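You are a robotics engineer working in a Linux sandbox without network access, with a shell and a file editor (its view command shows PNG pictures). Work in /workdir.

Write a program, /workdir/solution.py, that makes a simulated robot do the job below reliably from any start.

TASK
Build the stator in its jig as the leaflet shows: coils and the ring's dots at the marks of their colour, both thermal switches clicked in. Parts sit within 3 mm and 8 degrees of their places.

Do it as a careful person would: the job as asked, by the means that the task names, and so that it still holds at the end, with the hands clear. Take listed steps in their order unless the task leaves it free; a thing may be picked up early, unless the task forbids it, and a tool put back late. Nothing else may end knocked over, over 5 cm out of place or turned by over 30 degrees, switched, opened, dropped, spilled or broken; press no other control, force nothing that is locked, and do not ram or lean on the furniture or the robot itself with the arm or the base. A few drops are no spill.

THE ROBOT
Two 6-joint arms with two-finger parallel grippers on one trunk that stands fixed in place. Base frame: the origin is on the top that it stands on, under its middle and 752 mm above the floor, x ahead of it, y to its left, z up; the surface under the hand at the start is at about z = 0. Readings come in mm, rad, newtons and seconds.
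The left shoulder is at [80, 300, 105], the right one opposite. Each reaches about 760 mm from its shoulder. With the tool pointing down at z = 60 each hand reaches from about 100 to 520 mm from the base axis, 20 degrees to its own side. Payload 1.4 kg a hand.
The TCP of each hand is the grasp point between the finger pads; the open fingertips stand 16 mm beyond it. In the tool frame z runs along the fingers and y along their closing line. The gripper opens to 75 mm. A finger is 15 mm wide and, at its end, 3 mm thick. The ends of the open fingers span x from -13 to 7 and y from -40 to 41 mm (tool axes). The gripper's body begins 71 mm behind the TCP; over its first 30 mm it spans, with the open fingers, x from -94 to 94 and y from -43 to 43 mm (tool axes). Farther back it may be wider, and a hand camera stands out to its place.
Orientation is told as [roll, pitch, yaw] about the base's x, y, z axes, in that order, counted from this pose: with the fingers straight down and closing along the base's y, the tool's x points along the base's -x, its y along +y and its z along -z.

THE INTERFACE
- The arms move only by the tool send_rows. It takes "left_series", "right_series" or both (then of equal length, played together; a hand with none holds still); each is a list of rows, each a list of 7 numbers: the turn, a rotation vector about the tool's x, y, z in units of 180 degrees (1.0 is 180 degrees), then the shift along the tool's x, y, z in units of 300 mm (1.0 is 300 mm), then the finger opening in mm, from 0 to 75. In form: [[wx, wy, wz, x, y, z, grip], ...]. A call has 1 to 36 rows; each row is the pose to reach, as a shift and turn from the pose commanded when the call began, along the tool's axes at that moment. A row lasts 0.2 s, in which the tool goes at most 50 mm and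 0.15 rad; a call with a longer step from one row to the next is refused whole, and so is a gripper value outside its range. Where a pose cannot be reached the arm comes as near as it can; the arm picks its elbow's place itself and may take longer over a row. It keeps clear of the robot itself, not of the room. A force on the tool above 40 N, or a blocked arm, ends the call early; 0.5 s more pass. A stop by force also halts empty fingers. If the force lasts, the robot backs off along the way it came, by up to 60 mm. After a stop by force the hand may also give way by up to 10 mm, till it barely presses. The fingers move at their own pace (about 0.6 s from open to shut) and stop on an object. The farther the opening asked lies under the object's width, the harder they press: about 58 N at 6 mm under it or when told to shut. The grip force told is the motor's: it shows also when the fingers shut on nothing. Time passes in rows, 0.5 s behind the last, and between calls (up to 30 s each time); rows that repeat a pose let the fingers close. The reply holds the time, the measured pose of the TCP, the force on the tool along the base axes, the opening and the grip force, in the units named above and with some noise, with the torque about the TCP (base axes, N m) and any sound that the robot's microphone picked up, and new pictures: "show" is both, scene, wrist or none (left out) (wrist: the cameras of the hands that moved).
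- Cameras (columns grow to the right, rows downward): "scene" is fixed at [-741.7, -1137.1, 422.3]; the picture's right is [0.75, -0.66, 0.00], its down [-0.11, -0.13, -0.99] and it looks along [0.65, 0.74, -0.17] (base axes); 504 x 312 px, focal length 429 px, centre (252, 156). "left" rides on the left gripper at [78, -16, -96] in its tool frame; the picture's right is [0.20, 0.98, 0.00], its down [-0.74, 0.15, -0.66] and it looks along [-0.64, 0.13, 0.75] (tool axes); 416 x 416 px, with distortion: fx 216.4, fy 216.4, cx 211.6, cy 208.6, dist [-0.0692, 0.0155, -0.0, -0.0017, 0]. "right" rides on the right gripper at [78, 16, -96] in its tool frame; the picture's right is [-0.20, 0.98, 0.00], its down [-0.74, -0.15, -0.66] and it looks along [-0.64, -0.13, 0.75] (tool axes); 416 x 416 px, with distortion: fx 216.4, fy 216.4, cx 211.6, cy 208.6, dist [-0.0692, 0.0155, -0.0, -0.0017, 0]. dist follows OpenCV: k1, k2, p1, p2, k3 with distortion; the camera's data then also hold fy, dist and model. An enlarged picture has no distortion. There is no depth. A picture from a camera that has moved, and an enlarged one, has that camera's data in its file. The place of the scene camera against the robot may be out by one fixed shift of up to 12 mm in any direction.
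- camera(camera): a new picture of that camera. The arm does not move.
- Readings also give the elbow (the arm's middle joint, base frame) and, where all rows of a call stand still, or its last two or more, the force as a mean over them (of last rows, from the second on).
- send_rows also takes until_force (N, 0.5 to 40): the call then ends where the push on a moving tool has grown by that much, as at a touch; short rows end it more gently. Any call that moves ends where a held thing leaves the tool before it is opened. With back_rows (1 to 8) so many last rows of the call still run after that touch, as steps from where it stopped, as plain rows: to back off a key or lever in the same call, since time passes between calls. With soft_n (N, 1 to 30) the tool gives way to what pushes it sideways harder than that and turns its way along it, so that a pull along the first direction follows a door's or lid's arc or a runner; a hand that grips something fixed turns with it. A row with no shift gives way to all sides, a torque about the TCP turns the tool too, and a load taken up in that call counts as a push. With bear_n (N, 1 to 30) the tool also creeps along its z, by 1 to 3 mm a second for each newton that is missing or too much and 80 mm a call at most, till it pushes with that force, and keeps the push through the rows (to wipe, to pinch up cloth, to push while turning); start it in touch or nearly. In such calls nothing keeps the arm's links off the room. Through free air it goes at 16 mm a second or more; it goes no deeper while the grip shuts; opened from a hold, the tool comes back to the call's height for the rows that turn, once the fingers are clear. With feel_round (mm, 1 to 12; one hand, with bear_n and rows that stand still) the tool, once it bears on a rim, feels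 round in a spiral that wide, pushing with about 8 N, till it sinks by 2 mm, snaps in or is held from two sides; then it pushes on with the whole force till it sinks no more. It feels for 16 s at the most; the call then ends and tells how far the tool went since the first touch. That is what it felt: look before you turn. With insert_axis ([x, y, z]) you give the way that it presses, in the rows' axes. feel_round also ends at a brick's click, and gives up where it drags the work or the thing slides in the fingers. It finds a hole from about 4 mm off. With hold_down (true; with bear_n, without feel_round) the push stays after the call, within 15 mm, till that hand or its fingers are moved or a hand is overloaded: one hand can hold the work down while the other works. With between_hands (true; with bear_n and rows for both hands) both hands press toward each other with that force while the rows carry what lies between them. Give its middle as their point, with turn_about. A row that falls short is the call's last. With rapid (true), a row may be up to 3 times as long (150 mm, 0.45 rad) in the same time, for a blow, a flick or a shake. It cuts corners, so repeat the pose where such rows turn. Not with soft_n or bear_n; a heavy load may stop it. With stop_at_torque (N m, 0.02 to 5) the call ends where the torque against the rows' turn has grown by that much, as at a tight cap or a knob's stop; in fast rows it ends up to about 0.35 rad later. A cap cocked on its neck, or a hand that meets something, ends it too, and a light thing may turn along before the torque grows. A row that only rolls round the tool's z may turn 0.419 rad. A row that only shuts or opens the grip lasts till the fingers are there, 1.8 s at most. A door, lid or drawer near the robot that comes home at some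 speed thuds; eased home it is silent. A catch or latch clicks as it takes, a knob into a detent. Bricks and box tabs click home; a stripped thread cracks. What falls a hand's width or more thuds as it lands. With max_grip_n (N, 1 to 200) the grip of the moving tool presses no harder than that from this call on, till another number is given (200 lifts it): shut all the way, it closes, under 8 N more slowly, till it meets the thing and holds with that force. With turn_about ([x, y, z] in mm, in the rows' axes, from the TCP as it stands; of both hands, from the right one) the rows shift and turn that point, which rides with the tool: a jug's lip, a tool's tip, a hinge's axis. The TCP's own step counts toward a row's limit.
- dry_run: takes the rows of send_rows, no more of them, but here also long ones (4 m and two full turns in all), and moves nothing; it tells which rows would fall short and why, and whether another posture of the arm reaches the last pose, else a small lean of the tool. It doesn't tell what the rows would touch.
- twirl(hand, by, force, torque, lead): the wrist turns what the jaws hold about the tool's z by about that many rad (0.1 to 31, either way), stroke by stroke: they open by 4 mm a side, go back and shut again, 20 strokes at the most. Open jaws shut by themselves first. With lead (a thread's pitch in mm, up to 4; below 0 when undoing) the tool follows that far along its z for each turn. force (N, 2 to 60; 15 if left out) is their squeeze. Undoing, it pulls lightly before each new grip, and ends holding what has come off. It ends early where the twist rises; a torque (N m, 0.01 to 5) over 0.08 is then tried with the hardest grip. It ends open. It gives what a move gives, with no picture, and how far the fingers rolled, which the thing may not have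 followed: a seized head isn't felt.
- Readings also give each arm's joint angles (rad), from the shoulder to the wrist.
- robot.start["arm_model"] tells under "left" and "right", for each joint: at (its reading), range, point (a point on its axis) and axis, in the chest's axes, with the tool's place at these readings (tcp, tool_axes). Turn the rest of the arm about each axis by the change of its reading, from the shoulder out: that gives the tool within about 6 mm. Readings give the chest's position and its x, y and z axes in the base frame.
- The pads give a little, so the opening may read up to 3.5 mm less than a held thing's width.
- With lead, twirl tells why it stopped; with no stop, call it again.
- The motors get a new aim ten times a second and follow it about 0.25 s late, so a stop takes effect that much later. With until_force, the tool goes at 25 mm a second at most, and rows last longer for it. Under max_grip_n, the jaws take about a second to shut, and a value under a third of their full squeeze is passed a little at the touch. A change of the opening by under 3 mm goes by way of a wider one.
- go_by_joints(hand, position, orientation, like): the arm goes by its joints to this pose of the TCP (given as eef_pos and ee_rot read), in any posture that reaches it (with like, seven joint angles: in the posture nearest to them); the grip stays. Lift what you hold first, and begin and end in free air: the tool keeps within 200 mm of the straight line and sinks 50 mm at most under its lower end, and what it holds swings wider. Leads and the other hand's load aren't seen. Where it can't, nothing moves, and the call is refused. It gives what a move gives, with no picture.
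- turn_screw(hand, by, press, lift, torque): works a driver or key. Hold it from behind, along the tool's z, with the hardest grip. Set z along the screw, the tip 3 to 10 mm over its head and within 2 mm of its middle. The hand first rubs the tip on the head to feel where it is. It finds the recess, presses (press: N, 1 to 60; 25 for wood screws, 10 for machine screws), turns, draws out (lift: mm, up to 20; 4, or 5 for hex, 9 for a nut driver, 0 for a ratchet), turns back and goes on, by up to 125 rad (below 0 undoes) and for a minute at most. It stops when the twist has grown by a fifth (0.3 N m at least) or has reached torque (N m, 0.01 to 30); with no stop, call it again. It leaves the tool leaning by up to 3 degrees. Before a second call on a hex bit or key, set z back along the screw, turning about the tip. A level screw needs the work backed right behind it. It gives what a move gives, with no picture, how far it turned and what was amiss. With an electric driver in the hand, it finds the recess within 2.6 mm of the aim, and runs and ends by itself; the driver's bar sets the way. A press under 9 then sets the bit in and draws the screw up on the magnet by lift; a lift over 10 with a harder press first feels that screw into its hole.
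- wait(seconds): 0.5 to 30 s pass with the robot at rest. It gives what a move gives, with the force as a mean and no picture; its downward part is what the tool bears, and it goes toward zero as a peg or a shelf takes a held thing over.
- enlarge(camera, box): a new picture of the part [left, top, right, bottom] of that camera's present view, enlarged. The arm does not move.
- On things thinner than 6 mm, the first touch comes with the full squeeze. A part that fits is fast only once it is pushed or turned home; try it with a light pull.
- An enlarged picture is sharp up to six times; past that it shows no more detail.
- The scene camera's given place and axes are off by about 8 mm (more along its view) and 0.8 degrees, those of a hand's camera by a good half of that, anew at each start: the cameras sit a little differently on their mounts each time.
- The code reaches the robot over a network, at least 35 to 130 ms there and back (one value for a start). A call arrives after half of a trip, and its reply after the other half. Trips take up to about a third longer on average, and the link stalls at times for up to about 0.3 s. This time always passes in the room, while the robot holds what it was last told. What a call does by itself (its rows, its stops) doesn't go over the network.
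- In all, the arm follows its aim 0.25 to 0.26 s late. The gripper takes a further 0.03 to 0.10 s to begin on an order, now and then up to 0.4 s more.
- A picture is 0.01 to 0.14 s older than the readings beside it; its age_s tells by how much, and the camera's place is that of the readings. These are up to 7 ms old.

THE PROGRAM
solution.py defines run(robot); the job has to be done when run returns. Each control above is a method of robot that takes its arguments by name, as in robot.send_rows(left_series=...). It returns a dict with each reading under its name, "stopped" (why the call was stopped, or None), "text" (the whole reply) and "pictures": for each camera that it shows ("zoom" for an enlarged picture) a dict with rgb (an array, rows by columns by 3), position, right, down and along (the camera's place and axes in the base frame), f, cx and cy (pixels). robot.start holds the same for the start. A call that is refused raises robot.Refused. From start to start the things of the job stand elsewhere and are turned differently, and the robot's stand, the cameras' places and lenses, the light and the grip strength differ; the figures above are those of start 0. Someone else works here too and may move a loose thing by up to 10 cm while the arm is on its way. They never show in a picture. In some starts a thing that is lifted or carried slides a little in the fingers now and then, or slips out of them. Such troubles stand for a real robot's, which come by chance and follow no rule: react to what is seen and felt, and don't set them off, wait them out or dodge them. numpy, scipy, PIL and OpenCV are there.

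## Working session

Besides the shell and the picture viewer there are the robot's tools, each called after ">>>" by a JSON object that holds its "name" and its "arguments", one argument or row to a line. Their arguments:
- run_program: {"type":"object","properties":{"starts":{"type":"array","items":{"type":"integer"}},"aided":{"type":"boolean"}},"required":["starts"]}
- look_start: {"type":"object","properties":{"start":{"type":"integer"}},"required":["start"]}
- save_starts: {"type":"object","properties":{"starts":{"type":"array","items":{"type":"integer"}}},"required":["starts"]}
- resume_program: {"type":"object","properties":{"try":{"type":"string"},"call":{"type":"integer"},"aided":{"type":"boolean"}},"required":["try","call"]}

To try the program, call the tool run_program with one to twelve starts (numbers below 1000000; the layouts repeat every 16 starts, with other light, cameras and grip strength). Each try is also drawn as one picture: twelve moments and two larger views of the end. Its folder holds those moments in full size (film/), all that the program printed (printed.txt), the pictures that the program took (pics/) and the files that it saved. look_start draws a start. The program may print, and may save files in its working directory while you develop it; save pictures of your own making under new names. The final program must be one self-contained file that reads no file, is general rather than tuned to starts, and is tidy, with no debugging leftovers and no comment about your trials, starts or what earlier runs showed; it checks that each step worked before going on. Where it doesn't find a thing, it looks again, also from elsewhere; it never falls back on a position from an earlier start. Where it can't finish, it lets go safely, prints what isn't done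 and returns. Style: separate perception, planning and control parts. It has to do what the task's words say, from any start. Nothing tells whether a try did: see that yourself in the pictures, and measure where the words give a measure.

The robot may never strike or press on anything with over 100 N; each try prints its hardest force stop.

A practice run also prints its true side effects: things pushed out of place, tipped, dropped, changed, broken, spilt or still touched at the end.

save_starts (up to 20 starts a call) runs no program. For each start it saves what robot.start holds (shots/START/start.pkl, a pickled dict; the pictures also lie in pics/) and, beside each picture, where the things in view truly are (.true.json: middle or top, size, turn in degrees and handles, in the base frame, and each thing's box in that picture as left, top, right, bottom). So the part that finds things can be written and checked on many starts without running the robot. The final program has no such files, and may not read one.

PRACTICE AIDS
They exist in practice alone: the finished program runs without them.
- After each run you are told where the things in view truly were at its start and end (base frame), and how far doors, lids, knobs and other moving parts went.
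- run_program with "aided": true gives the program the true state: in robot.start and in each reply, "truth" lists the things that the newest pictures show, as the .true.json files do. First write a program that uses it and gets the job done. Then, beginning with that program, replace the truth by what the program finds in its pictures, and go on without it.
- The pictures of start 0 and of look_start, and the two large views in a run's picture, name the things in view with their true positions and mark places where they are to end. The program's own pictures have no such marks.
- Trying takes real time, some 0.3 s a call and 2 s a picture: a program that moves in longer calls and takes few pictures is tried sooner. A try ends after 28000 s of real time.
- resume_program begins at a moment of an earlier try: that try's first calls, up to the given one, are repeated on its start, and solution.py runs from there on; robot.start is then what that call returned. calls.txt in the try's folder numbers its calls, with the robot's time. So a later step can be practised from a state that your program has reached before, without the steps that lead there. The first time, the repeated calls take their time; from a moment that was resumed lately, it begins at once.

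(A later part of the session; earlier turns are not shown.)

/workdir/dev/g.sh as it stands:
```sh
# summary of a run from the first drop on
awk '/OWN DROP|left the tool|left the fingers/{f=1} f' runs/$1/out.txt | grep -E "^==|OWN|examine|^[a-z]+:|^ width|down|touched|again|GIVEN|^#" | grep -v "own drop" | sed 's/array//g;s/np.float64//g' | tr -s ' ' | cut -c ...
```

```bash
cd /workdir && f(){ grep -vE "world|guide|slips|fit " runs/048_start$1/out.txt | sed 's/array//g;s/np.float64//g' | tr -s ' ' | cut -c1-120 | uniq | awk "/$2/{f=1} /$3/{if(f)exit} f"; }; f 200 'TEST red 4' 'TEST yellow 3'; echo ....; f 211 'examine yellow .359' 'TEST yellow 3'
```

```text
== TEST red 4 36.4
== red left 1.73 True 0 [440.63 265.63 31.69] [-0.17 0. -0.98] 12 178
 inspect 0.82 [ 2.37 -4.03 -0. -0.02 -0.06 1.5 ]
 inspect 0.85 [-0.09 -0.81 -0.05 0.02 -0.05 -0.07]
 inspect 0.83 [ 0.26 1.78 -0.35 0.01 -0.02 -0. ]
 at grip [ 1.34 -1.12 2.48 0.32 0.17 0.07]
 inspect 0.84 [-0.06 -0.92 0.17 0.01 -0. 0.03]
 at grip [ 1.57 -1.11 0.44 0.26 0.26 -0.14]
 hold [ 1.34 -0.19 0.22 0.59 0.21 -0.17] width 11.4
 offset True [ 1.72 0.78 72.88] [ 2.54 -3.99 -0.31] [1.8, -1.3, -0.2]
 hold [ 1.4 -0.02 0.11 0.87 0.16 -0.25] width 11.4
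 offset True [-2.13 -0.06 25.82] [-0.91 -0.94 0.05] [1.7, -1.1, -1.1]
 offset False [ 4.41 4.29 28.26] [-1.05 -0.99 0.41] [-4.6, 6.8, 2.4]
 offset True [ 3.48 4.61 28.04] [-1.01 -0.96 0.61] [-4.6, 6.8, 2.4]
 offset False [ 7.31 5.47 29.15] [-1.15 -1.9 1.11] [-2.9, 2.5, 5.2]
 offset False [ 3.96 0.32 28.61] [-1.63 -1.21 0.54] [0.2, 2.0, 0.8]
 offset False [ 6.45 2.53 28.94] [-1.51 -1.61 0.64] [2.0, -4.2, 5.9]
 offset False [ 6.35 3.04 28.77] [-1.4 -1.83 0.59] [2.5, -4.2, 5.8]
 offset False [ 4.31 1.55 28.27] [-1.83 -1.44 0.84] [-4.0, 4.8, 1.1]
 offset False [ 2.31 -1.48 27.37] [-2.17 -1.14 0.75] [-1.3, 2.7, 1.0]
 offset False [ 4.44 -1.47 13.2 ] [-3.07 -0.12 0.7 ] [-0.6, 1.6, -3.5]
 offset False [ 4.97 -1.02 9.79] [ 0.07 -1.47 0.11] [-1.1, 2.5, 3.1]
 hold [ 1.4 -0.02 0.11 0.87 0.16 -0.25] width 11.4
 offset False [ 4.97 -1.02 9.79] [ 0.07 -1.47 0.11] [-1.1, 2.5, 3.1]
 offset True [ 5.07 -0.53 11. ] [ 0.18 -1.3 0.15] [-1.1, 2.5, 3.1]
 offset False [ 5.22 -1.76 11.48] [ 0.12 -1.43 0.16] [0.0, -0.3, 3.4]
 offset False [ 4.32 -2.34 11.48] [ 0.12 -1.32 0.13] [-0.7, -0.6, 1.8]
 offset False [ 3.81 -2.6 11.18] [-0.1 -1.16 -0. ] [-2.8, 1.2, 0.8]
 offset False [ 3.81 -2.59 11.36] [-0.1 -1.04 0.12] [0.2, -3.5, 3.9]
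 offset False [ 3.14 -2.42 10.75] [-0.15 -0.86 0.24] [-1.5, 0.7, 1.4]
 offset False [ 2.88 -2.47 10.55] [-0.09 -0.92 0.25] [-2.2, -0.3, 2.3]
 offset False [ 2.9 -2.5 10.56] [-0.1 -0.93 0.11] [1.2, -5.1, 5.1]
 offset False [ 2.35 -2.64 10.24] [-0.15 -0.76 0.09] [-0.7, -0.4, 1.2]
 offset False [ 2.2 -2.86 9.85] [-0.09 -0.86 0.25] [-0.5, -2.6, 1.9]
 offset False [ 1.8 -3.01 9.42] [-0.26 -0.52 0.2 ] [-0.2, -3.6, 1.8]
 offset False [ 4.75 -1.66 8.23] [-0.01 -1.1 0.04] [1.7, -1.7, 7.9]
 hold [ 1.4 -0.02 0.11 0.87 0.16 -0.25] width 11.4
 offset False [ 4.75 -1.66 8.23] [-0.01 -1.1 0.04] [1.7, -1.7, 7.9]
 offset True [ 1.27 1.19 68.7 ] [ 2.47 -3.54 0.03] [0.5, -1.4, -0.6]
 hold [ 1.4 -0.02 0.11 0.87 0.16 -0.25] width 11.4
 offset True [-1.43 2.05 30.49] [2. 0.48 0.15] [-2.0, 4.3, -3.8]
 offset False [ 0.08 2.37 27.23] [ 2.04 -0.16 0.16] [1.8, -3.9, 5.8]
 offset True [-0.31 2.63 27.82] [ 2.26 -0. 0.13] [1.8, -3.9, 5.8]
 offset False [ 0.28 0.51 27.48] [ 1.94 -0.07 -0.12] [-1.5, 3.6, 0.0]
 offset False [ 0.96 0.49 27.87] [ 1.95 -0.06 0.03] [1.4, -2.2, 5.9]
 offset False [ 0.87 0.19 27.87] [ 1.72 -0.35 0.03] [1.5, -1.2, 4.7]
 offset False [ 0.93 -2.68 27.78] [ 1.16 -0.24 -0.18] [1.2, -0.4, 4.3]
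 offset False [ 0.8 0.34 28.68] [ 0.28 -1.17 0.24] [0.8, -1.7, 5.4]
 hold [ 1.4 -0.02 0.11 0.87 0.16 -0.25] width 11.4
 offset True [ 0.86 -0.34 27.98] [ 0.31 -0.91 0.06] [0.8, -1.7, 5.4]
 offset False [ 0.74 -2.6 27.84] [ 0.17 -0.73 -0.19] [-2.8, 2.3, 0.5]
 offset False [-0.09 -2.68 27.75] [ 0. -0.34 -0.24] [-2.2, 2.5, 0.9]
 offset False [-1.39 -3.32 27.8 ] [-0.11 -0.34 -0.27] [-3.4, 3.2, 0.0]
 offset False [-1.37 -2.87 27.83] [ 0.01 -0.11 -0.09] [-1.6, 0.1, 2.1]
 offset False [-2.1 -3.21 27.61] [ 0.06 0.01 -0.08] [-2.7, 2.5, 0.9]
 offset False [-2.09 -2.67 27.61] [ 0.12 -0.11 -0.07] [-3.7, 0.3, 0.9]
 offset False [-2.26 -2.47 27.72] [ 0. 0.11 -0.09] [-3.2, -0.6, 2.5]
 offset False [-2.67 -2.36 27.51] [ 0.12 0. -0.01] [-4.0, 1.7, 1.4]
 offset False [-2.71 -2.33 27.72] [ 0.06 0.06 -0.08] [-2.4, -1.6, 2.4]
 offset False [-3.29 -2.63 27.5 ] [ 0.17 -0. -0.06] [-2.6, -0.7, 1.7]
 offset False [ 3.98 1.15 27.87] [ 0.65 -1.49 0. ] [-1.7, 3.4, 1.1]
 hold [ 1.4 -0.02 0.11 0.87 0.16 -0.25] width 11.4
 offset False [ 3.98 1.15 27.87] [ 0.65 -1.49 0. ] [-1.7, 3.4, 1.1]
 offset True [ 8.37 7.28 73.35] [ 3.53 -5.09 0.24] [-1.5, 2.8, -3.0]
 hold [ 1.48 0.23 -0.81 0.29 5. -0.32] width 11.4
 offset True [-1.94 -0.93 28.99] [-2.2 0.84 -0.28] [-1.9, 2.3, -2.4]
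 offset False [-1. -2.04 18.84] [-2.56 0.88 -0.18] [-0.9, 1.3, -2.4]
 offset False [ 0.2 -0.82 3.57] [-0.37 0.29 -0.03] [3.2, -4.0, 0.0]
 offset False [-0.75 -2.42 -1.17] [-0.67 0.57 0.02] [1.0, -0.6, 5.0]
 seated 0.79 [-0.92 0.06 -0.62 -0.15 0.27 -0.23] [0.7 0.78]
# 262 done red 36 423
....
 examine yellow [359.68 120.07 30. ] 0.87 (([349.64, 136.68, 11.79]), ([-1., 0., 0.]), (86.09108617784078)) 314
== yellow left 1.72 True 0 [270.06 305.21 31.55] [-0. -0. -1.] 18 314
 inspect 0.79 [ 0.75 -0.1 -0.12 0.01 0.01 -0.08]
 inspect 0.79 [-0.19 0.45 0.03 0.01 0.01 0.04]
 inspect 0.73 [ 0.21 1.08 -0.04 -0.02 0.02 0.02]
 at grip [ 0.75 0.31 0.76 -0.04 0.24 -0.19]
 hold [-0.31 0.05 1.2 0.08 0.22 -0.05] width 17.5
 offset True [ 2.12 2.43 70.12] [ 0.4 -0.05 -0.11] [1.3, -0.8, -0.4]
 hold [ 0.92 -0.13 4.69 -0.04 0.22 -0.02] width 16.8
 offset True [ 0.23 1.43 31.89] [-1.61 -0.09 -0.53] [0.2, 0.3, -1.5]
 offset True [ 0.32 0.12 32.92] [-1.69 -0.16 -0.26] [-2.0, 2.9, -2.7]
 offset False [-0.25 -0.81 25.36] [-2.11 -0.21 -0.42] [0.5, 0.5, 0.3]
 offset False [ 0.4 0.24 10.84] [-0.33 -0.01 -0.44] [1.4, -1.3, 0.3]
 offset False [ 0.34 -0.16 4.5 ] [-0.15 0.54 -0.34] [-0.1, -0.1, 5.1]
 hold [ 0.92 -0.13 4.69 -0.04 0.22 -0.02] width 7.2
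 offset False [ 0.34 -0.16 4.5 ] [-0.15 0.54 -0.34] [-0.1, -0.1, 5.1]
 offset True [ 1.99 -0.83 5.47] [-0.4 0.28 -0.55] [-0.1, -0.1, 5.1]
 offset False [1.2 0.41 5.64] [-0.42 0.57 -0.57] [0.7, -0.3, 3.3]
 offset False [1.01 0.77 5.45] [-0.43 0.8 -0.58] [-1.8, 3.7, 1.7]
 offset False [0.29 0.09 5.56] [-0.31 0.8 -0.4 ] [-1.2, 0.7, 3.4]
 offset False [0.27 0.51 5.31] [-0.31 0.91 -0.49] [-2.8, 4.0, 1.8]
 offset False [-0.5 0.8 5.42] [-0.2 1.08 -0.41] [-0.4, 1.2, 3.6]
 offset False [-0.75 0.72 5.42] [-0.2 1.08 -0.4 ] [-0.7, 2.0, 3.8]
 offset False [-0.97 0.59 5.33] [-0.21 1.18 -0.4 ] [-1.0, 2.1, 3.5]
 offset False [-1. 0.71 5.33] [-0.21 1.18 -0.4 ] [-1.5, 3.4, 3.4]
 offset False [-1.1 1.2 5.38] [-0.21 1.3 -0.43] [-2.2, 2.9, 4.1]
 offset False [-1.23 1.14 5.36] [-0.21 1.35 -0.49] [-2.8, 4.6, 2.8]
 offset False [0.87 0.39 5.23] [ 0.09 0.29 -0.18] [-0.2, -0.4, 5.5]
 hold [ 0.92 -0.13 4.69 -0.04 0.22 -0.02] width 7.2
 offset False [0.87 0.39 5.23] [ 0.09 0.29 -0.18] [-0.2, -0.4, 5.5]
 offset True [ 0.82 0.7 67.79] [ 0.26 -0.2 -0.43] [-1.3, -0.2, -1.5]
 hold [ 0.92 -0.13 4.69 -0.04 0.22 -0.02] width 7.2
 offset True [-0.15 0.21 32.81] [ 2.31 -0.2 -0.14] [-0.5, -0.4, -1.3]
 offset False [-0.83 2.4 31.41] [ 2.28 0.09 -0.33] [0.1, -0.8, 3.7]
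 offset True [-0.78 0.49 31.72] [ 2.34 -0.1 -0.11] [0.1, -0.8, 3.7]
 offset False [ 3.34 0.95 22.43] [ 1.95 -1.44 -0.24] [0.5, -0.9, -1.5]
 offset False [1.57 0.43 8.73] [ 0.2 -0.17 -0.28] [-0.6, 1.6, -2.4]
 offset False [1.33 0.82 4.54] [ 0.23 0.45 -0.27] [-1.1, 1.4, 5.8]
 hold [ 0.92 -0.13 4.69 -0.04 0.22 -0.02] width 7.2
 offset False [1.33 0.82 4.54] [ 0.23 0.45 -0.27] [-1.1, 1.4, 5.8]
 offset True [1.69 0.22 5.28] [ 0.02 0.27 -0.58] [-1.1, 1.4, 5.8]
 offset False [0.64 0.69 5.76] [-0.04 0.8 -0.58] [0.3, -0.3, 4.7]
 offset False [0.53 0.62 5.56] [ 0.11 0.89 -0.68] [-1.2, 1.1, 2.6]
 offset False [0.16 0.32 5.61] [ 0.16 0.92 -0.68] [-1.7, 1.9, 2.9]
 offset False [-0.02 0.1 5.49] [ 0.16 0.91 -0.68] [-2.7, 2.9, 2.2]
 offset False [-0.3 0.02 5.71] [ 0.05 0.97 -0.69] [-2.3, 1.1, 3.5]
 offset False [-0.45 -0.33 5.55] [ 0.04 1.02 -0.69] [-4.1, 2.5, 2.3]
 offset False [-0.7 -0.43 5.69] [-0.07 1.02 -0.69] [-1.8, 1.0, 3.4]
 offset False [-0.77 -0.49 5.68] [-0.07 1.02 -0.69] [-4.2, 3.2, 3.1]
 offset False [-0.84 -0.51 5.67] [-0.08 1.02 -0.58] [-5.0, 4.2, 1.4]
 offset False [-1.11 -0.43 5.68] [-0.07 1.02 -0.58] [-2.9, 0.7, 3.9]
 offset False [1.43 1.79 5.19] [ 0.19 0.24 -0.44] [-2.1, 1.8, 4.8]
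 hold [ 0.92 -0.13 4.69 -0.04 0.22 -0.02] width 7.2
 offset False [1.43 1.79 5.19] [ 0.19 0.24 -0.44] [-2.1, 1.8, 4.8]
 offset True [ 0.54 1.17 69.36] [ 0.5 -0.07 -0.12] [-2.6, 3.1, -3.7]
 hold [ 0.92 -0.13 4.69 -0.04 0.22 -0.02] width 7.2
 offset True [-1.1 -0.16 32.96] [-1.63 0.04 -0.19] [-0.3, 0.0, -0.8]
 offset False [-1.98 1.57 32.17] [-1.55 0.29 -0.48] [0.5, -2.1, 4.3]
 offset True [-1.2 -0.19 32.86] [-1.65 0.12 -0.2 ] [0.5, -2.1, 4.3]
 offset False [-0.23 0.61 32.86] [-1.45 0.12 -0.39] [-0.4, 0.6, 3.8]
 offset False [ 0.63 1.4 32.84] [-1.45 0.12 -0.56] [1.8, -1.6, 3.6]
 offset False [ 1.06 1.59 32.73] [-1.45 -0.11 -0.72] [1.2, 0.2, 3.1]
 offset False [ 5.53 2.17 28.04] [-1.05 -1.2 -0.46] [0.7, 0.3, -0.4]
 offset False [ 2.73 0.74 11.88] [ 0.09 -0.77 -0.28] [-1.4, 2.3, -2.6]
 offset False [2.23 1.65 4.99] [ 0.31 0.14 -0.25] [-1.1, 1.4, 4.1]
 hold [ 0.92 -0.13 4.69 -0.04 0.22 -0.02] width 7.2
 offset False [2.23 1.65 4.99] [ 0.31 0.14 -0.25] [-1.1, 1.4, 4.1]
 offset True [2.28 0.4 5.37] [ 0.23 -0.02 -0.27] [-1.1, 1.4, 4.1]
 offset False [1.49 1.48 5.48] [ 0.32 0.45 -0.34] [-0.3, 0.6, 3.5]
 offset False [1.31 1.21 5.38] [ 0.22 0.44 -0.35] [-2.2, 1.5, 1.4]
 offset False [0.94 0.35 5.49] [ 0.1 0.44 -0.23] [-1.0, 0.1, 3.7]
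 offset False [ 0.48 -0.1 5.42] [ 0.21 0.71 -0.22] [-2.1, -0.5, 3.9]
 offset False [ 0.39 -0.18 5.37] [ 0.09 0.82 -0.23] [-2.5, 1.8, 1.6]
 offset False [-0.15 -0.29 5.48] [ 0.04 0.82 -0.23] [-3.2, 2.7, 1.9]
 offset False [-0.37 -0.3 5.58] [ 0.04 0.82 -0.23] [-3.7, 1.4, 3.0]
 offset False [-0.48 -0.51 5.7 ] [-0.13 0.82 -0.24] [-2.9, 1.0, 2.5]
 offset False [-0.66 -0.79 5.45] [-0.31 0.93 -0.36] [-5.9, 5.7, 0.8]
 offset False [-0.69 -0.92 5.45] [-0.31 0.93 -0.36] [-4.8, 2.1, 3.4]
 offset False [0.97 0.34 5.21] [ 0.14 0.25 -0.39] [-1.0, -0.3, 6.2]
 hold [ 0.92 -0.13 4.69 -0.04 0.22 -0.02] width 7.2
 offset False [0.97 0.34 5.21] [ 0.14 0.25 -0.39] [-1.0, -0.3, 6.2]
 offset True [ 0.67 1.51 69.03] [ 0.3 -0.23 -0.31] [-0.9, 0.6, -1.7]
 hold [ 0.92 -0.13 4.69 -0.04 0.22 -0.02] width 7.2
 offset True [-0.33 0.81 32.86] [ 2.39 -0.24 -0.33] [-0.4, 0.0, -1.3]
 offset False [-1.24 1.89 32.08] [ 2.45 0.01 -0.4 ] [1.8, -1.6, 5.5]
 offset True [-0.56 0.75 32.75] [ 2.4 -0.17 -0.28] [1.8, -1.6, 5.5]
 offset False [ 0.78 1.69 32.96] [ 2.27 -0.19 -0.58] [-1.3, 1.3, 1.7]
 offset False [ 0.5 0.33 32.89] [ 2.44 -0.09 -0.28] [0.4, 0.0, 1.4]
 offset False [ 4.05 -2.11 31.84] [ 1.71 -1.12 -0.33] [0.9, -2.7, 2.0]
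 offset False [ 1.99 -1.04 17.11] [-0.01 -0.52 -0.09] [-1.0, 0.9, -2.1]
 offset False [3.03 0.41 6.34] [ 0.27 -0.11 -0.27] [-2.0, 3.1, -1.8]
 offset False [2.08 0.76 5.23] [ 0.2 0.06 -0.4 ] [-0.1, -0.6, 5.9]
 hold [ 0.92 -0.13 4.69 -0.04 0.22 -0.02] width 7.2
 offset False [2.08 0.76 5.23] [ 0.2 0.06 -0.4 ] [-0.1, -0.6, 5.9]
 offset True [ 2.47 -0.33 5.57] [ 0.04 -0.11 -0.63] [-0.1, -0.6, 5.9]
 offset False [1.51 0.49 5.83] [ 0.22 0.37 -0.58] [-0.9, -0.6, 2.6]
 offset False [1.09 0.46 5.86] [ 0.11 0.37 -0.72] [-0.8, 0.4, 3.1]
 offset False [0.93 0.38 5.86] [ 0.11 0.36 -0.72] [-0.5, 1.0, 3.2]
 offset False [0.46 0.61 6.1 ] [ 0.13 0.47 -0.72] [0.1, 0.6, 3.4]
 offset False [0.08 0.9 6.05] [ 0.16 0.51 -0.73] [-1.0, 0.5, 3.4]
 offset False [-0.12 0.5 5.84] [ 0.24 0.59 -0.71] [-2.8, 1.1, 3.1]
 offset False [-0.36 0.66 5.88] [ 0.18 0.7 -0.73] [-1.7, 1.2, 2.7]
 offset False [-0.66 0.43 5.84] [ 0.18 0.81 -0.72] [-3.0, 2.1, 3.1]
 offset False [-0.79 0.58 5.91] [ 0.3 0.81 -0.72] [-2.5, 0.3, 3.9]
 offset False [-0.88 0.68 6.03] [ 0.18 0.81 -0.73] [-3.5, 3.8, 2.2]
 offset False [1.22 1.25 5.37] [ 0.28 0.21 -0.37] [-2.0, 1.9, 4.6]
 hold [ 0.92 -0.13 4.69 -0.04 0.22 -0.02] width 7.2
 offset False [1.22 1.25 5.37] [ 0.28 0.21 -0.37] [-2.0, 1.9, 4.6]
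yellow: it does not go in
TEXT 438 ['stopped in row 4 (left hand): the held thing left the tool; the commanded pose is now the measured one'] ['st
yellow: stopped in row 4 (left hand): the held thing left the tool; the commanded pose is now the measured one
 examine yellow [324.21 -8.76 58. ] 0.78 (([329.79, -8.83, 55.24]), ([1., 0., 0.]), (170.99934073935557)) 445
== yellow right 13.2 False 0 [329.79 -8.83 55.24] [-0.26 -0. -0.97] 12 445
 inspect 0.65 [-0.29 -0.66 0.04 0.01 0.03 -0.2 ]
 inspect 0.61 [ 0.29 -0.07 0.06 0.01 0.03 0.04]
 inspect 0.7 [-0.39 0.16 -0.11 -0.05 0.05 0.01]
 at grip [ 4.1 2.15 -0.08 -0.09 0.33 -0.24]
 inspect 0.71 [-0.46 0.43 -0.07 -0.04 0.04 0.09]
 at grip [ 1.13 1.7 -1.44 -0.18 0.17 -0.22]
 hold [ 1.3 0.24 -1.17 0.12 0.15 0.48] width 11.1
 hold [ 0.74 0.02 -0.47 0.08 0.16 0.66] width 11.1
 down [-0.06 1.69 -2.66 -0.13 -0.14 0.11]
== yellow right 8.57 True 0 [180. 0. 13.19] [ 0.5 -0. -0.87] 12 467
 inspect 0.43 [ 2.49 -1.73 0.41 0.01 0. 1.24]
 again 0.45 [ 0.4 1.23 -3. 1.22 -0. -0.01]
yellow: it is not where it was
 examine yellow [180.24 -7.99 30. ] 0.67 (([181.72, -1.16, 15.08]), ([ 1., 0., -0.]), (-149.96792229813462)) 477
== yellow right 8.61 True 0 [181.72 -1.16 15.08] [ 0.5 -0. -0.87] 12 477
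 inspect 0.54 [ 0.41 -0.57 -0.09 0.01 0.04 0.22]
 inspect 0.51 [ 0.31 -0.04 -0.12 0.01 0.07 0.02]
 inspect 0.55 [-1.22 -0.11 -0.08 0.02 -0.03 -0.05]
 at grip [-7.86 1.23 9.7 -0.85 -1.05 0.52]
 inspect 0.3 [ 0.16 0.29 0.01 -0.01 0.01 0.04]
 at grip [-6.73 -1.8 8.47 -0.6 -1.12 0.82]
 inspect 0.18 [ 0.21 -0.69 0.04 0.01 0. -0.01]
 at grip [-1.22 -3.81 -0.8 0.53 -0.87 0.4 ]
 inspect 0.2 [ 0.23 -0.87 0.08 -0. -0. 0. ]
 at grip [-1.49 -3.51 -0.74 0.87 -1.18 0.45]
 width 20.8
yellow: no grip
== yellow left 9.03 False 0 [181.22 -1.88 14.79] [-0.57 0. -0.82] 12 493
 inspect 0.25 [ 4.44 5.41 0.09 0.01 0.01 -3.43]
 again 0.05 [ 0.05 11.83 -6.04 24.31 -0. 0.02]
yellow: it is not where it was
 examine yellow [178. -10.26 30. ] 0.76 (([178.98, -7.68, 14.66]), ([ 0.48, 0.88, -0. ]), (-136.93838408296233)) 504
== yellow left 9.78 False 0 [178.98 -7.68 14.66] [-0.5 -0.48 -0.72] 18 504
 inspect 0.54 [-0.45 -0.05 -1.17 -0.04 0.06 0.05]
 inspect 0.59 [ 0.64 -0.58 -0.38 -0.06 0.08 -0.04]
 inspect 0.66 [-0.07 -0.32 0.07 -0.1 0.03 -0.21]
 at grip [ 1.59 0.44 -0.03 0.22 0.23 -0.13]
 touched [ 0.53 -0.82 0.44 0.33 -0.03 0.23]
 hold [-1.19 -0.02 -0.24 -0.23 -0.06 -0.33] width 17.0
 hold [-1.27 -0.09 -0.1 -0.33 -0.05 -0.45] width 17.0
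 down [ 0.79 1.34 0. 0.27 -0.19 -0.22]
== yellow right 1.12 True 0 [180. 80. 31.5] [ 0. 0. -1.] 12 525
 inspect 0.82 [ 1.66 0.32 0.35 -0.01 0.06 -0.71]
 inspect 0.82 [ 0.65 -0.37 0.01 -0.03 0.08 -0.13]
 inspect 0.74 [ 0.55 -0.16 0.09 -0.1 0.01 -0.04]
 at grip [ 2.12 -1.73 -1.25 -0.02 -0.04 -0.23]
 hold [ 2.12 -0.11 -1.18 0.27 -0.08 -0.01] width 11.3
 offset True [ 0.9 -1.22 66.61] [-0.05 -0.19 0.05] [0.6, 0.3, -0.3]
 hold [ 2.1 -0.02 -1.11 0.36 -0.1 0.03] width 11.3
 offset True [-3.16 -2.6 32.96] [-2.43 -0.06 -0.1 ] [0.1, -0.2, -1.0]
 offset True [-2.79 -0.29 31.76] [-2.08 -0.23 -0.2 ] [-0.7, 0.3, -0.8]
 offset False [-2.68 0.39 30.77] [-1.81 -0.11 -0.2 ] [-0.3, 0.1, 4.6]
 offset True [-2.52 -0.26 31.35] [-2.08 -0.2 -0.24] [-0.3, 0.1, 4.6]
 offset False [ 0.02 1.19 20.23] [-0.59 -1.09 -0.15] [1.0, -0.3, -0.5]
 offset False [-1.52 0.59 5.82] [ 0.09 0.05 -0.21] [-0.4, -0.3, -1.7]
 offset False [-0.7 0.07 4.6 ] [-0.34 0.19 0.15] [-0.8, -0.4, 5.5]
 hold [ 2.42 0.11 3.61 0.13 -0.11 0.04] width 10.9
 offset False [-1.02 0.39 -0.09] [-0.11 0.17 0.14] [-0.8, -0.4, 5.5]
 seated 0.73 [ 0.66 -0.46 -0.51 -0. -0.52 0.45] [0.62 0.89]
# 556 done yellow 186 1074
```

```bash
cd /workdir && wc -l src/*.py && cat src/a_geometry.py src/b_shapes.py
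```

```text
   105 src/a_geometry.py
   211 src/b_shapes.py
   158 src/c_arm.py
   571 src/d_perception.py
   562 src/e_planning.py
   172 src/f_control.py
   665 src/g_job.py
  2444 total
"""Builds the stator in its jig: yoke, six coils, six wedges, link ring, two thermal switches.

Lengths are in mm, angles in rad, poses are 4 x 4 matrices. The world frame lies close to the
robot's base frame, with the bench top at z = 0. The file has these parts: geometry, shapes,
arm model, perception, planning, control, and the job itself.
"""
import contextlib
import copy
import functools
import itertools

import cv2
import numpy as np
from scipy.sparse.csgraph import dijkstra
from scipy.spatial import ConvexHull
from scipy.spatial.transform import Rotation

# ======================================================================================
# Geometry
# ======================================================================================

X, Y, Z = np.eye(3)
DEG = np.pi / 180
DOWN = np.diag([-1.0, 1.0, -1.0])  # the tool's axes with the fingers straight down


def unit(v):
    return v / (np.linalg.norm(v, axis=-1, keepdims=True) + 1e-12)


def skew(a):
    return np.array([[0, -a[2], a[1]], [a[2], 0, -a[0]], [-a[1], a[0], 0]])


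def spin(axis, angle):
    k = skew(axis)
    return np.eye(3) + np.sin(angle) * k + (1 - np.cos(angle)) * k @ k


def frame(rotation=np.eye(3), position=(0, 0, 0)):
    pose = np.eye(4)
    pose[:3, :3], pose[:3, 3] = rotation, position
    return pose


def shift(x=0.0, y=0.0, z=0.0):
    return frame(position=(x, y, z))


def turn(axis, angle, about=np.zeros(3)):
    rotation = spin(axis, angle)
    return frame(rotation, about - rotation @ about)


def inverse(pose):
    return frame(pose[:3, :3].T, -pose[:3, :3].T @ pose[:3, 3])


def apply(pose, points):
    return np.asarray(points) @ pose[:3, :3].T + pose[:3, 3]


def from_twist(twist):
    """Pose from a shift and a rotation vector."""
    return frame(Rotation.from_rotvec(twist[3:]).as_matrix(), twist[:3])


def to_twist(pose):
    return np.r_[pose[:3, 3], Rotation.from_matrix(pose[:3, :3]).as_rotvec()]


def lever(pose, point):
    """Maps a small twist in the axes of a pose to the shift of a point and a turn, in world axes."""
    rotation = pose[:3, :3]
    return np.block([[rotation, -skew(point - pose[:3, 3]) @ rotation], [np.zeros((3, 3)), rotation]])


def heading(pose):
    return np.arctan2(pose[1, 0], pose[0, 0])


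def apart(a, b):
    """Distance of two points seen from above."""
    return np.hypot(a[0] - b[0], a[1] - b[1])


def angle_between(a, b):
    return np.arccos(np.clip((np.sum(a[:3, :3] * b[:3, :3]) - 1) / 2, -1, 1))


def tipped(start, end):
    """The least rotation that takes one direction to another."""
    return Rotation.align_vectors([end], [start])[0].as_matrix()


def certainty(*spreads):
    """Information matrix of independent errors."""
    return np.diag(1 / np.square(np.array(spreads, float)))


def loosened(information, other):
    """The information that is left when the errors of another are added."""
    return np.linalg.inv(np.linalg.inv(information) + np.linalg.inv(other))


# ======================================================================================
# Shapes: every thing is a set of painted convex solids
# ======================================================================================

PAINTS = {  # usual colour, and how far its tint strays (see tint)
    'bench': ((146, 132, 108), (.025, .025, .25)), 'plate': ((48, 48, 48), (.04, .04, .25)),
    'red': ((161, 41, 43), (.2, .08, .25)), 'yellow': ((194, 157, 36), (.05, .22, .22)),
    'blue': ((40, 66, 145), (.14, .12, .25)), 'white': ((190, 184, 168), (.03, .035, .3)),
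    'steel': ((72, 71, 66), (.04, .04, .45)), 'iron': ((64, 61, 57), (.05, .05, .4)),
    'copper': ((94, 41, 13), (.15, .2, .3)), 'brass': ((110, 85, 35), (.2, .3, .4)),
    'green': ((58, 119, 94), (.15, .06, .35)), 'black': ((42, 43, 43), (.06, .06, .4)),
    'orange': ((185, 88, 40), (.08, .1, .2)), 'tin': ((101, 91, 74), (.04, .04, .25)),
    'hollow': ((25, 60, 47), (.15, .08, .5)), 'finger': ((66, 66, 68), (.04, .04, .3))}
PAINT_NAMES = list(PAINTS)
ALBEDO, STRAY = np.array(list(PAINTS.values()), np.float32).transpose(1, 0, 2)
CREASED = np.isin(PAINT_NAMES, ('red', 'yellow', 'blue', 'white', 'iron', 'black', 'orange'))  # their folds show
COLOURS = ('red', 'yellow', 'blue')
PLATE_TOP = 8.0
MARK_RADIUS = 72.0
FINGERTIP = 14.0  # from the TCP to the end of the fingers


class Body:
    """Solids given as (corners, paint, spacing of the edge samples or 0 for none)."""

    def __init__(self, solids):
        self.corners = np.vstack([corners for corners, _, _ in solids])
        self.centre = (self.corners.min(0) + self.corners.max(0)) / 2
        self.radius = np.linalg.norm(self.corners - self.centre, axis=1).max()
        self.solids, samples, outline = [], [], [self.corners]
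        for corners, paint, spacing in solids:
            planes = ConvexHull(corners).equations
            planes = planes[np.unique(planes.round(5) + 0.0, axis=0, return_index=True)[1]]
            middle = corners.mean(0)
            self.solids.append((planes, PAINT_NAMES.index(paint), middle,
                                np.linalg.norm(corners - middle, axis=1).max()))
            if spacing:
                samples += self._edge_samples(corners, planes, spacing)
            outline += [sample[0] for sample in self._edge_samples(corners, planes, 2 * spacing or self.radius / 12)]
        self.outline = np.unique(np.vstack(outline).round(), axis=0, return_index=True)[1]
        self.outline = np.vstack(outline)[self.outline]
        samples = np.array(samples).reshape(-1, 4, 3)
        self.points, self.tangents, self.faces = samples[:, 0], samples[:, 1], samples[:, 2:]

    @staticmethod
    def _edge_samples(corners, planes, spacing):
        on = abs(corners @ planes[:, :3].T + planes[:, 3]) < 2e-3
        is_decal = np.ptp(corners[:, 2]) < 0.2
        samples = []
        for i, j in zip(*np.nonzero(np.triu(on.astype(int) @ on.T == 2, 1))):
            edge = corners[j] - corners[i]
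            length = np.linalg.norm(edge)
            if length < 0.8 or is_decal and corners[i, 2] < corners[:, 2].max():
                continue
            count = max(1, round(length / spacing))
            samples += [[corners[i] + edge * (k + 0.5) / count, edge / length, *planes[on[i] & on[j], :3]]
                        for k in range(count)]
        return samples

    def clearance(self, points, limit):
        """Lower bound of the distance from the points to the body, at most the limit."""
        points = points[np.linalg.norm(points - self.centre, axis=1) < self.radius + limit]
        if not len(points):
            return limit
        return min(limit, *((points @ planes[:, :3].T + planes[:, 3]).max(1).min() for planes, *_ in self.solids))


def prism(outline, bottom, top):
    return np.array([[x, y, z] for z in (bottom, top) for x, y in outline], float)


def box(x0, x1, y0, y1, z0, z1):
    return prism([(x0, y0), (x1, y0), (x1, y1), (x0, y1)], z0, z1)


def taper(x0, half0, x1, half1, z0, z1):
    return prism([(x0, -half0), (x1, -half1), (x1, half1), (x0, half0)], z0, z1)


def circle(radius, count, x=0.0):
    angles = np.arange(count) * 2 * np.pi / count
    return np.c_[x + radius * np.cos(angles), radius * np.sin(angles)]


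def turned(corners, degrees):
    return corners @ spin(Z, degrees * DEG).T


@functools.cache
def jig_body(marks):
    """Origin on the plate's top; mark k lies at k * 60 degrees."""
    solids = [(box(-81.1, 81.1, -81.1, 81.1, -PLATE_TOP, 0), 'plate', 0),
              (np.vstack([prism(circle(18.5, 24), 0, 33), prism(circle(16.5, 24), 33, 35)[24:]]), 'steel', 0)]
    for k, colour in enumerate(marks):
        solids += [(turned(prism(circle(7.5, 20, MARK_RADIUS), 0, 0.05), 60 * k), colour, 3),
                   (turned(box(44.7, 50.9, -5, 5, 0, 9), 60 * k + 30), 'iron', 0)]
    block = np.vstack([box(51.5, 60, -17, 17, 0, 17.5), box(53.5, 58, -15, 15, 17.5, 19.5)[4:]])
    return Body(solids + [(turned(block, angle), 'white', 0) for angle in (60, 180, 300)])


def yoke_body():
    """A hexagonal ring with a dovetail slot in the middle of each side."""
    slope, corner = np.tan(30 * DEG), (55 * np.cos(30 * DEG), 27.5)
    back = [(46, -46 * slope), (corner[0], -corner[1]), (51, -21.7), (51, 21.7), corner, (46, 46 * slope)]
    cheeks = [[(40, s * 4.6), (46, s * 6.75), (46, s * 46 * slope), (40, s * 40 * slope)] for s in (1, -1)]
    return Body([(turned(prism(outline, 0, 28), 60 * k), 'iron', 3) for k in range(6) for outline in [back] + cheeks])


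def coil_body(colour):
    """Origin under the tab, x toward the dovetail."""
    winding = np.vstack([taper(-5.95, 9.27, 10.4, 18.22, 3.1, 42.9), taper(-5.95, 6.17, 10.4, 15.12, 0, 46)])
    return Body([(winding, 'copper', 2), (box(11, 11.2, -17.37, 17.37, 4, 42.2), colour, 4),
                 (taper(11.2, 3.9, 17.4, 6.23, 9.4, 37.1), 'iron', 1.5),
                 (taper(-8.97, 7.6, -5.95, 9.27, 9.4, 37.1), 'iron', 2),
                 (box(-8.96, 8.96, -5.96, 5.96, 44.8, 57.7), colour, 1), (box(-1, 6.95, -0.9, 0.9, 57.7, 63), 'brass', 1.5)])


@functools.cache
def ring_body(marks):
    """A disc with the dots and two sockets on top; underneath, a collar with six grooves round it."""
    def annulus(inner, outer, count, bottom, top, spacing):
        inner, outer = circle(inner, count), circle(outer, count)
        return [(prism([inner[k], outer[k], outer[k - 1], inner[k - 1]], bottom, top), 'green', spacing) for k in range(count)]

    solids = annulus(15, 41, 24, 11, 16, 5) + annulus(18.7, 40, 12, 6.5, 11, 5) + annulus(15.2, 18.7, 12, 0, 11, 0)
    solids.append((prism(circle(15.1, 24), 0, 0.3), 'hollow', 4))
    for k, colour in enumerate(marks):
        solids += [(turned(prism(circle(5.23, 16, 33), 16, 16.05), 60 * k), colour, 2),
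                   (turned(box(18.7, 37, -3.6, 3.6, 6.2, 6.5), 60 * k), 'hollow', 3)]
    walls = [box(20.6, 23.63, -11.4, 11.4, 16, 24), box(32.37, 35.4, -11.4, 11.4, 16, 24),
             box(23.63, 32.37, 8.38, 11.4, 16, 24), box(23.63, 32.37, -11.4, -8.38, 16, 24)]
    return Body(solids + [(turned(wall, angle), 'black', 2) for angle in (90, 270) for wall in walls])


def finger_body(side):
    levels = [(FINGERTIP, -4.6, 6.75, -0.15, 2.86), (-11.8, -28, 6.9, 0.65, 7.15), (-55, -64.5, 6.6, 3.1, 25.25)]
    rings = [[(x, side * y, z) for x in (x0, x1) for y in (y0, y1)] for z, x0, x1, y0, y1 in levels]
    return Body([(np.array(a + b), 'finger', spacing) for a, b, spacing in zip(rings, rings[1:], (1.5, 3))])


YOKE = yoke_body()
COILS = {colour: coil_body(colour) for colour in COLOURS}
WEDGE = Body([(np.vstack([box(-12.1, 12.1, -2.34, 2.34, 2, 57.4), box(-10.6, 10.6, -2.34, 2.34, 0, 2)[:4]]), 'white', 1)])
SWITCH = Body([(box(-7.9, 7.9, -3.95, 3.95, 0, 12.7), 'tin', 2.5), (box(-7.9, 7.9, -3.95, 3.95, 12.7, 23.2), 'orange', 1)])
RACK = Body([(box(-19.7, 19.7, -118, 118, 0, 2.5), 'plate', 3), (box(-17.8, 17.8, -102, 102, 2.5, 18.6), 'plate', 3)])
RACK_SLOTS = [shift(0, 36 * k - 90, 4) for k in range(6)]
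FINGERS = {side: finger_body(side) for side in (1, -1)}
PALM = Body([(box(-93, 7, -62, 62, -101, -55), 'finger', 0)])
CAMERA_ARM = [(5, -150), (5, -110), (87, -84), (105, -112), (85, -142)]
WRIST = Body([(np.array([(x, y, z) for x, z in CAMERA_ARM for y in (-42, 42)], float), 'finger', 0),
              (box(-90, 7, -45, 45, -250, -101), 'finger', 0)])
MAST = Body([(prism(circle(50, 12), 0, 77), 'steel', 0),
             (np.vstack([prism(circle(20, 8, 10), 77, 77), prism(circle(20, 8, -162), 500, 500)]), 'steel', 0)])
PARKED_ARM = Body([(box(-65, 65, -50, 50, 60, 440), 'finger', 0), (box(65, 290, -70, 70, 125, 470), 'finger', 0)])


def hand_scene(tool, opening):
    """The hand as (body, pose) pairs, fingers first."""
    return [(body, tool @ shift(y=side * opening / 2)) for side, body in FINGERS.items()] + [(PALM, tool)]


def hand_bulk(tool, opening):
    return hand_scene(tool, opening) + [(WRIST, tool)]


def gap(movers, others, limit):
    """Least distance between two lists of (body, pose) pairs, at most the limit."""
    for (a, pose_a), (b, pose_b) in itertools.product(movers, others):
        between = inverse(pose_b) @ pose_a
        if np.linalg.norm(apply(between, a.centre) - b.centre) < a.radius + b.radius + limit:
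            limit = b.clearance(apply(between, a.outline), limit)
            limit = a.clearance(apply(inverse(between), b.outline), limit)
    return limit


def lowest(scene):
    return min(apply(pose, body.corners)[:, 2].min() for body, pose in scene)


def highest(scene):
    return max(apply(pose, body.corners)[:, 2].max() for body, pose in scene)


def cast(scene, origin, rays):
    """Casts unit rays into a scene of (body, pose) pairs over the bench: range, paint, normal, index."""
    reach, paints = np.full(len(rays), 1e4), np.zeros(len(rays), int)
    normals, owners = np.tile(Z, (len(rays), 1)), np.full(len(rays), -1)

    def toward(directions, centre, radius):
        gap = centre @ centre - radius ** 2
        return directions @ centre > np.sqrt(gap) if gap > 0 else np.ones(len(directions), bool)

    for index, (body, pose) in enumerate(scene):
        start, local = (origin - pose[:3, 3]) @ pose[:3, :3], rays @ pose[:3, :3]
        near = np.nonzero(toward(local, body.centre - start, body.radius))[0]
        local = local[near]
        for planes, paint, middle, radius in body.solids if len(near) else ():
            aimed = toward(local, middle - start, radius)
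            if not aimed.any():
                continue
            slopes = local[aimed] @ planes[:, :3].T + 1e-12
            ranges = -(planes[:, :3] @ start + planes[:, 3]) / slopes
            entries = np.where(slopes < 0, ranges, -1e9)
            entry, chosen = entries.max(1), near[aimed]
            hit = (entry < np.where(slopes > 0, ranges, 1e9).min(1)) & (entry > 0) & (entry < reach[chosen])
            chosen = chosen[hit]
            reach[chosen], paints[chosen], owners[chosen] = entry[hit], paint, index
            normals[chosen] = planes[entries[hit].argmax(1), :3] @ pose[:3, :3].T
    return reach, paints, normals, owners
```

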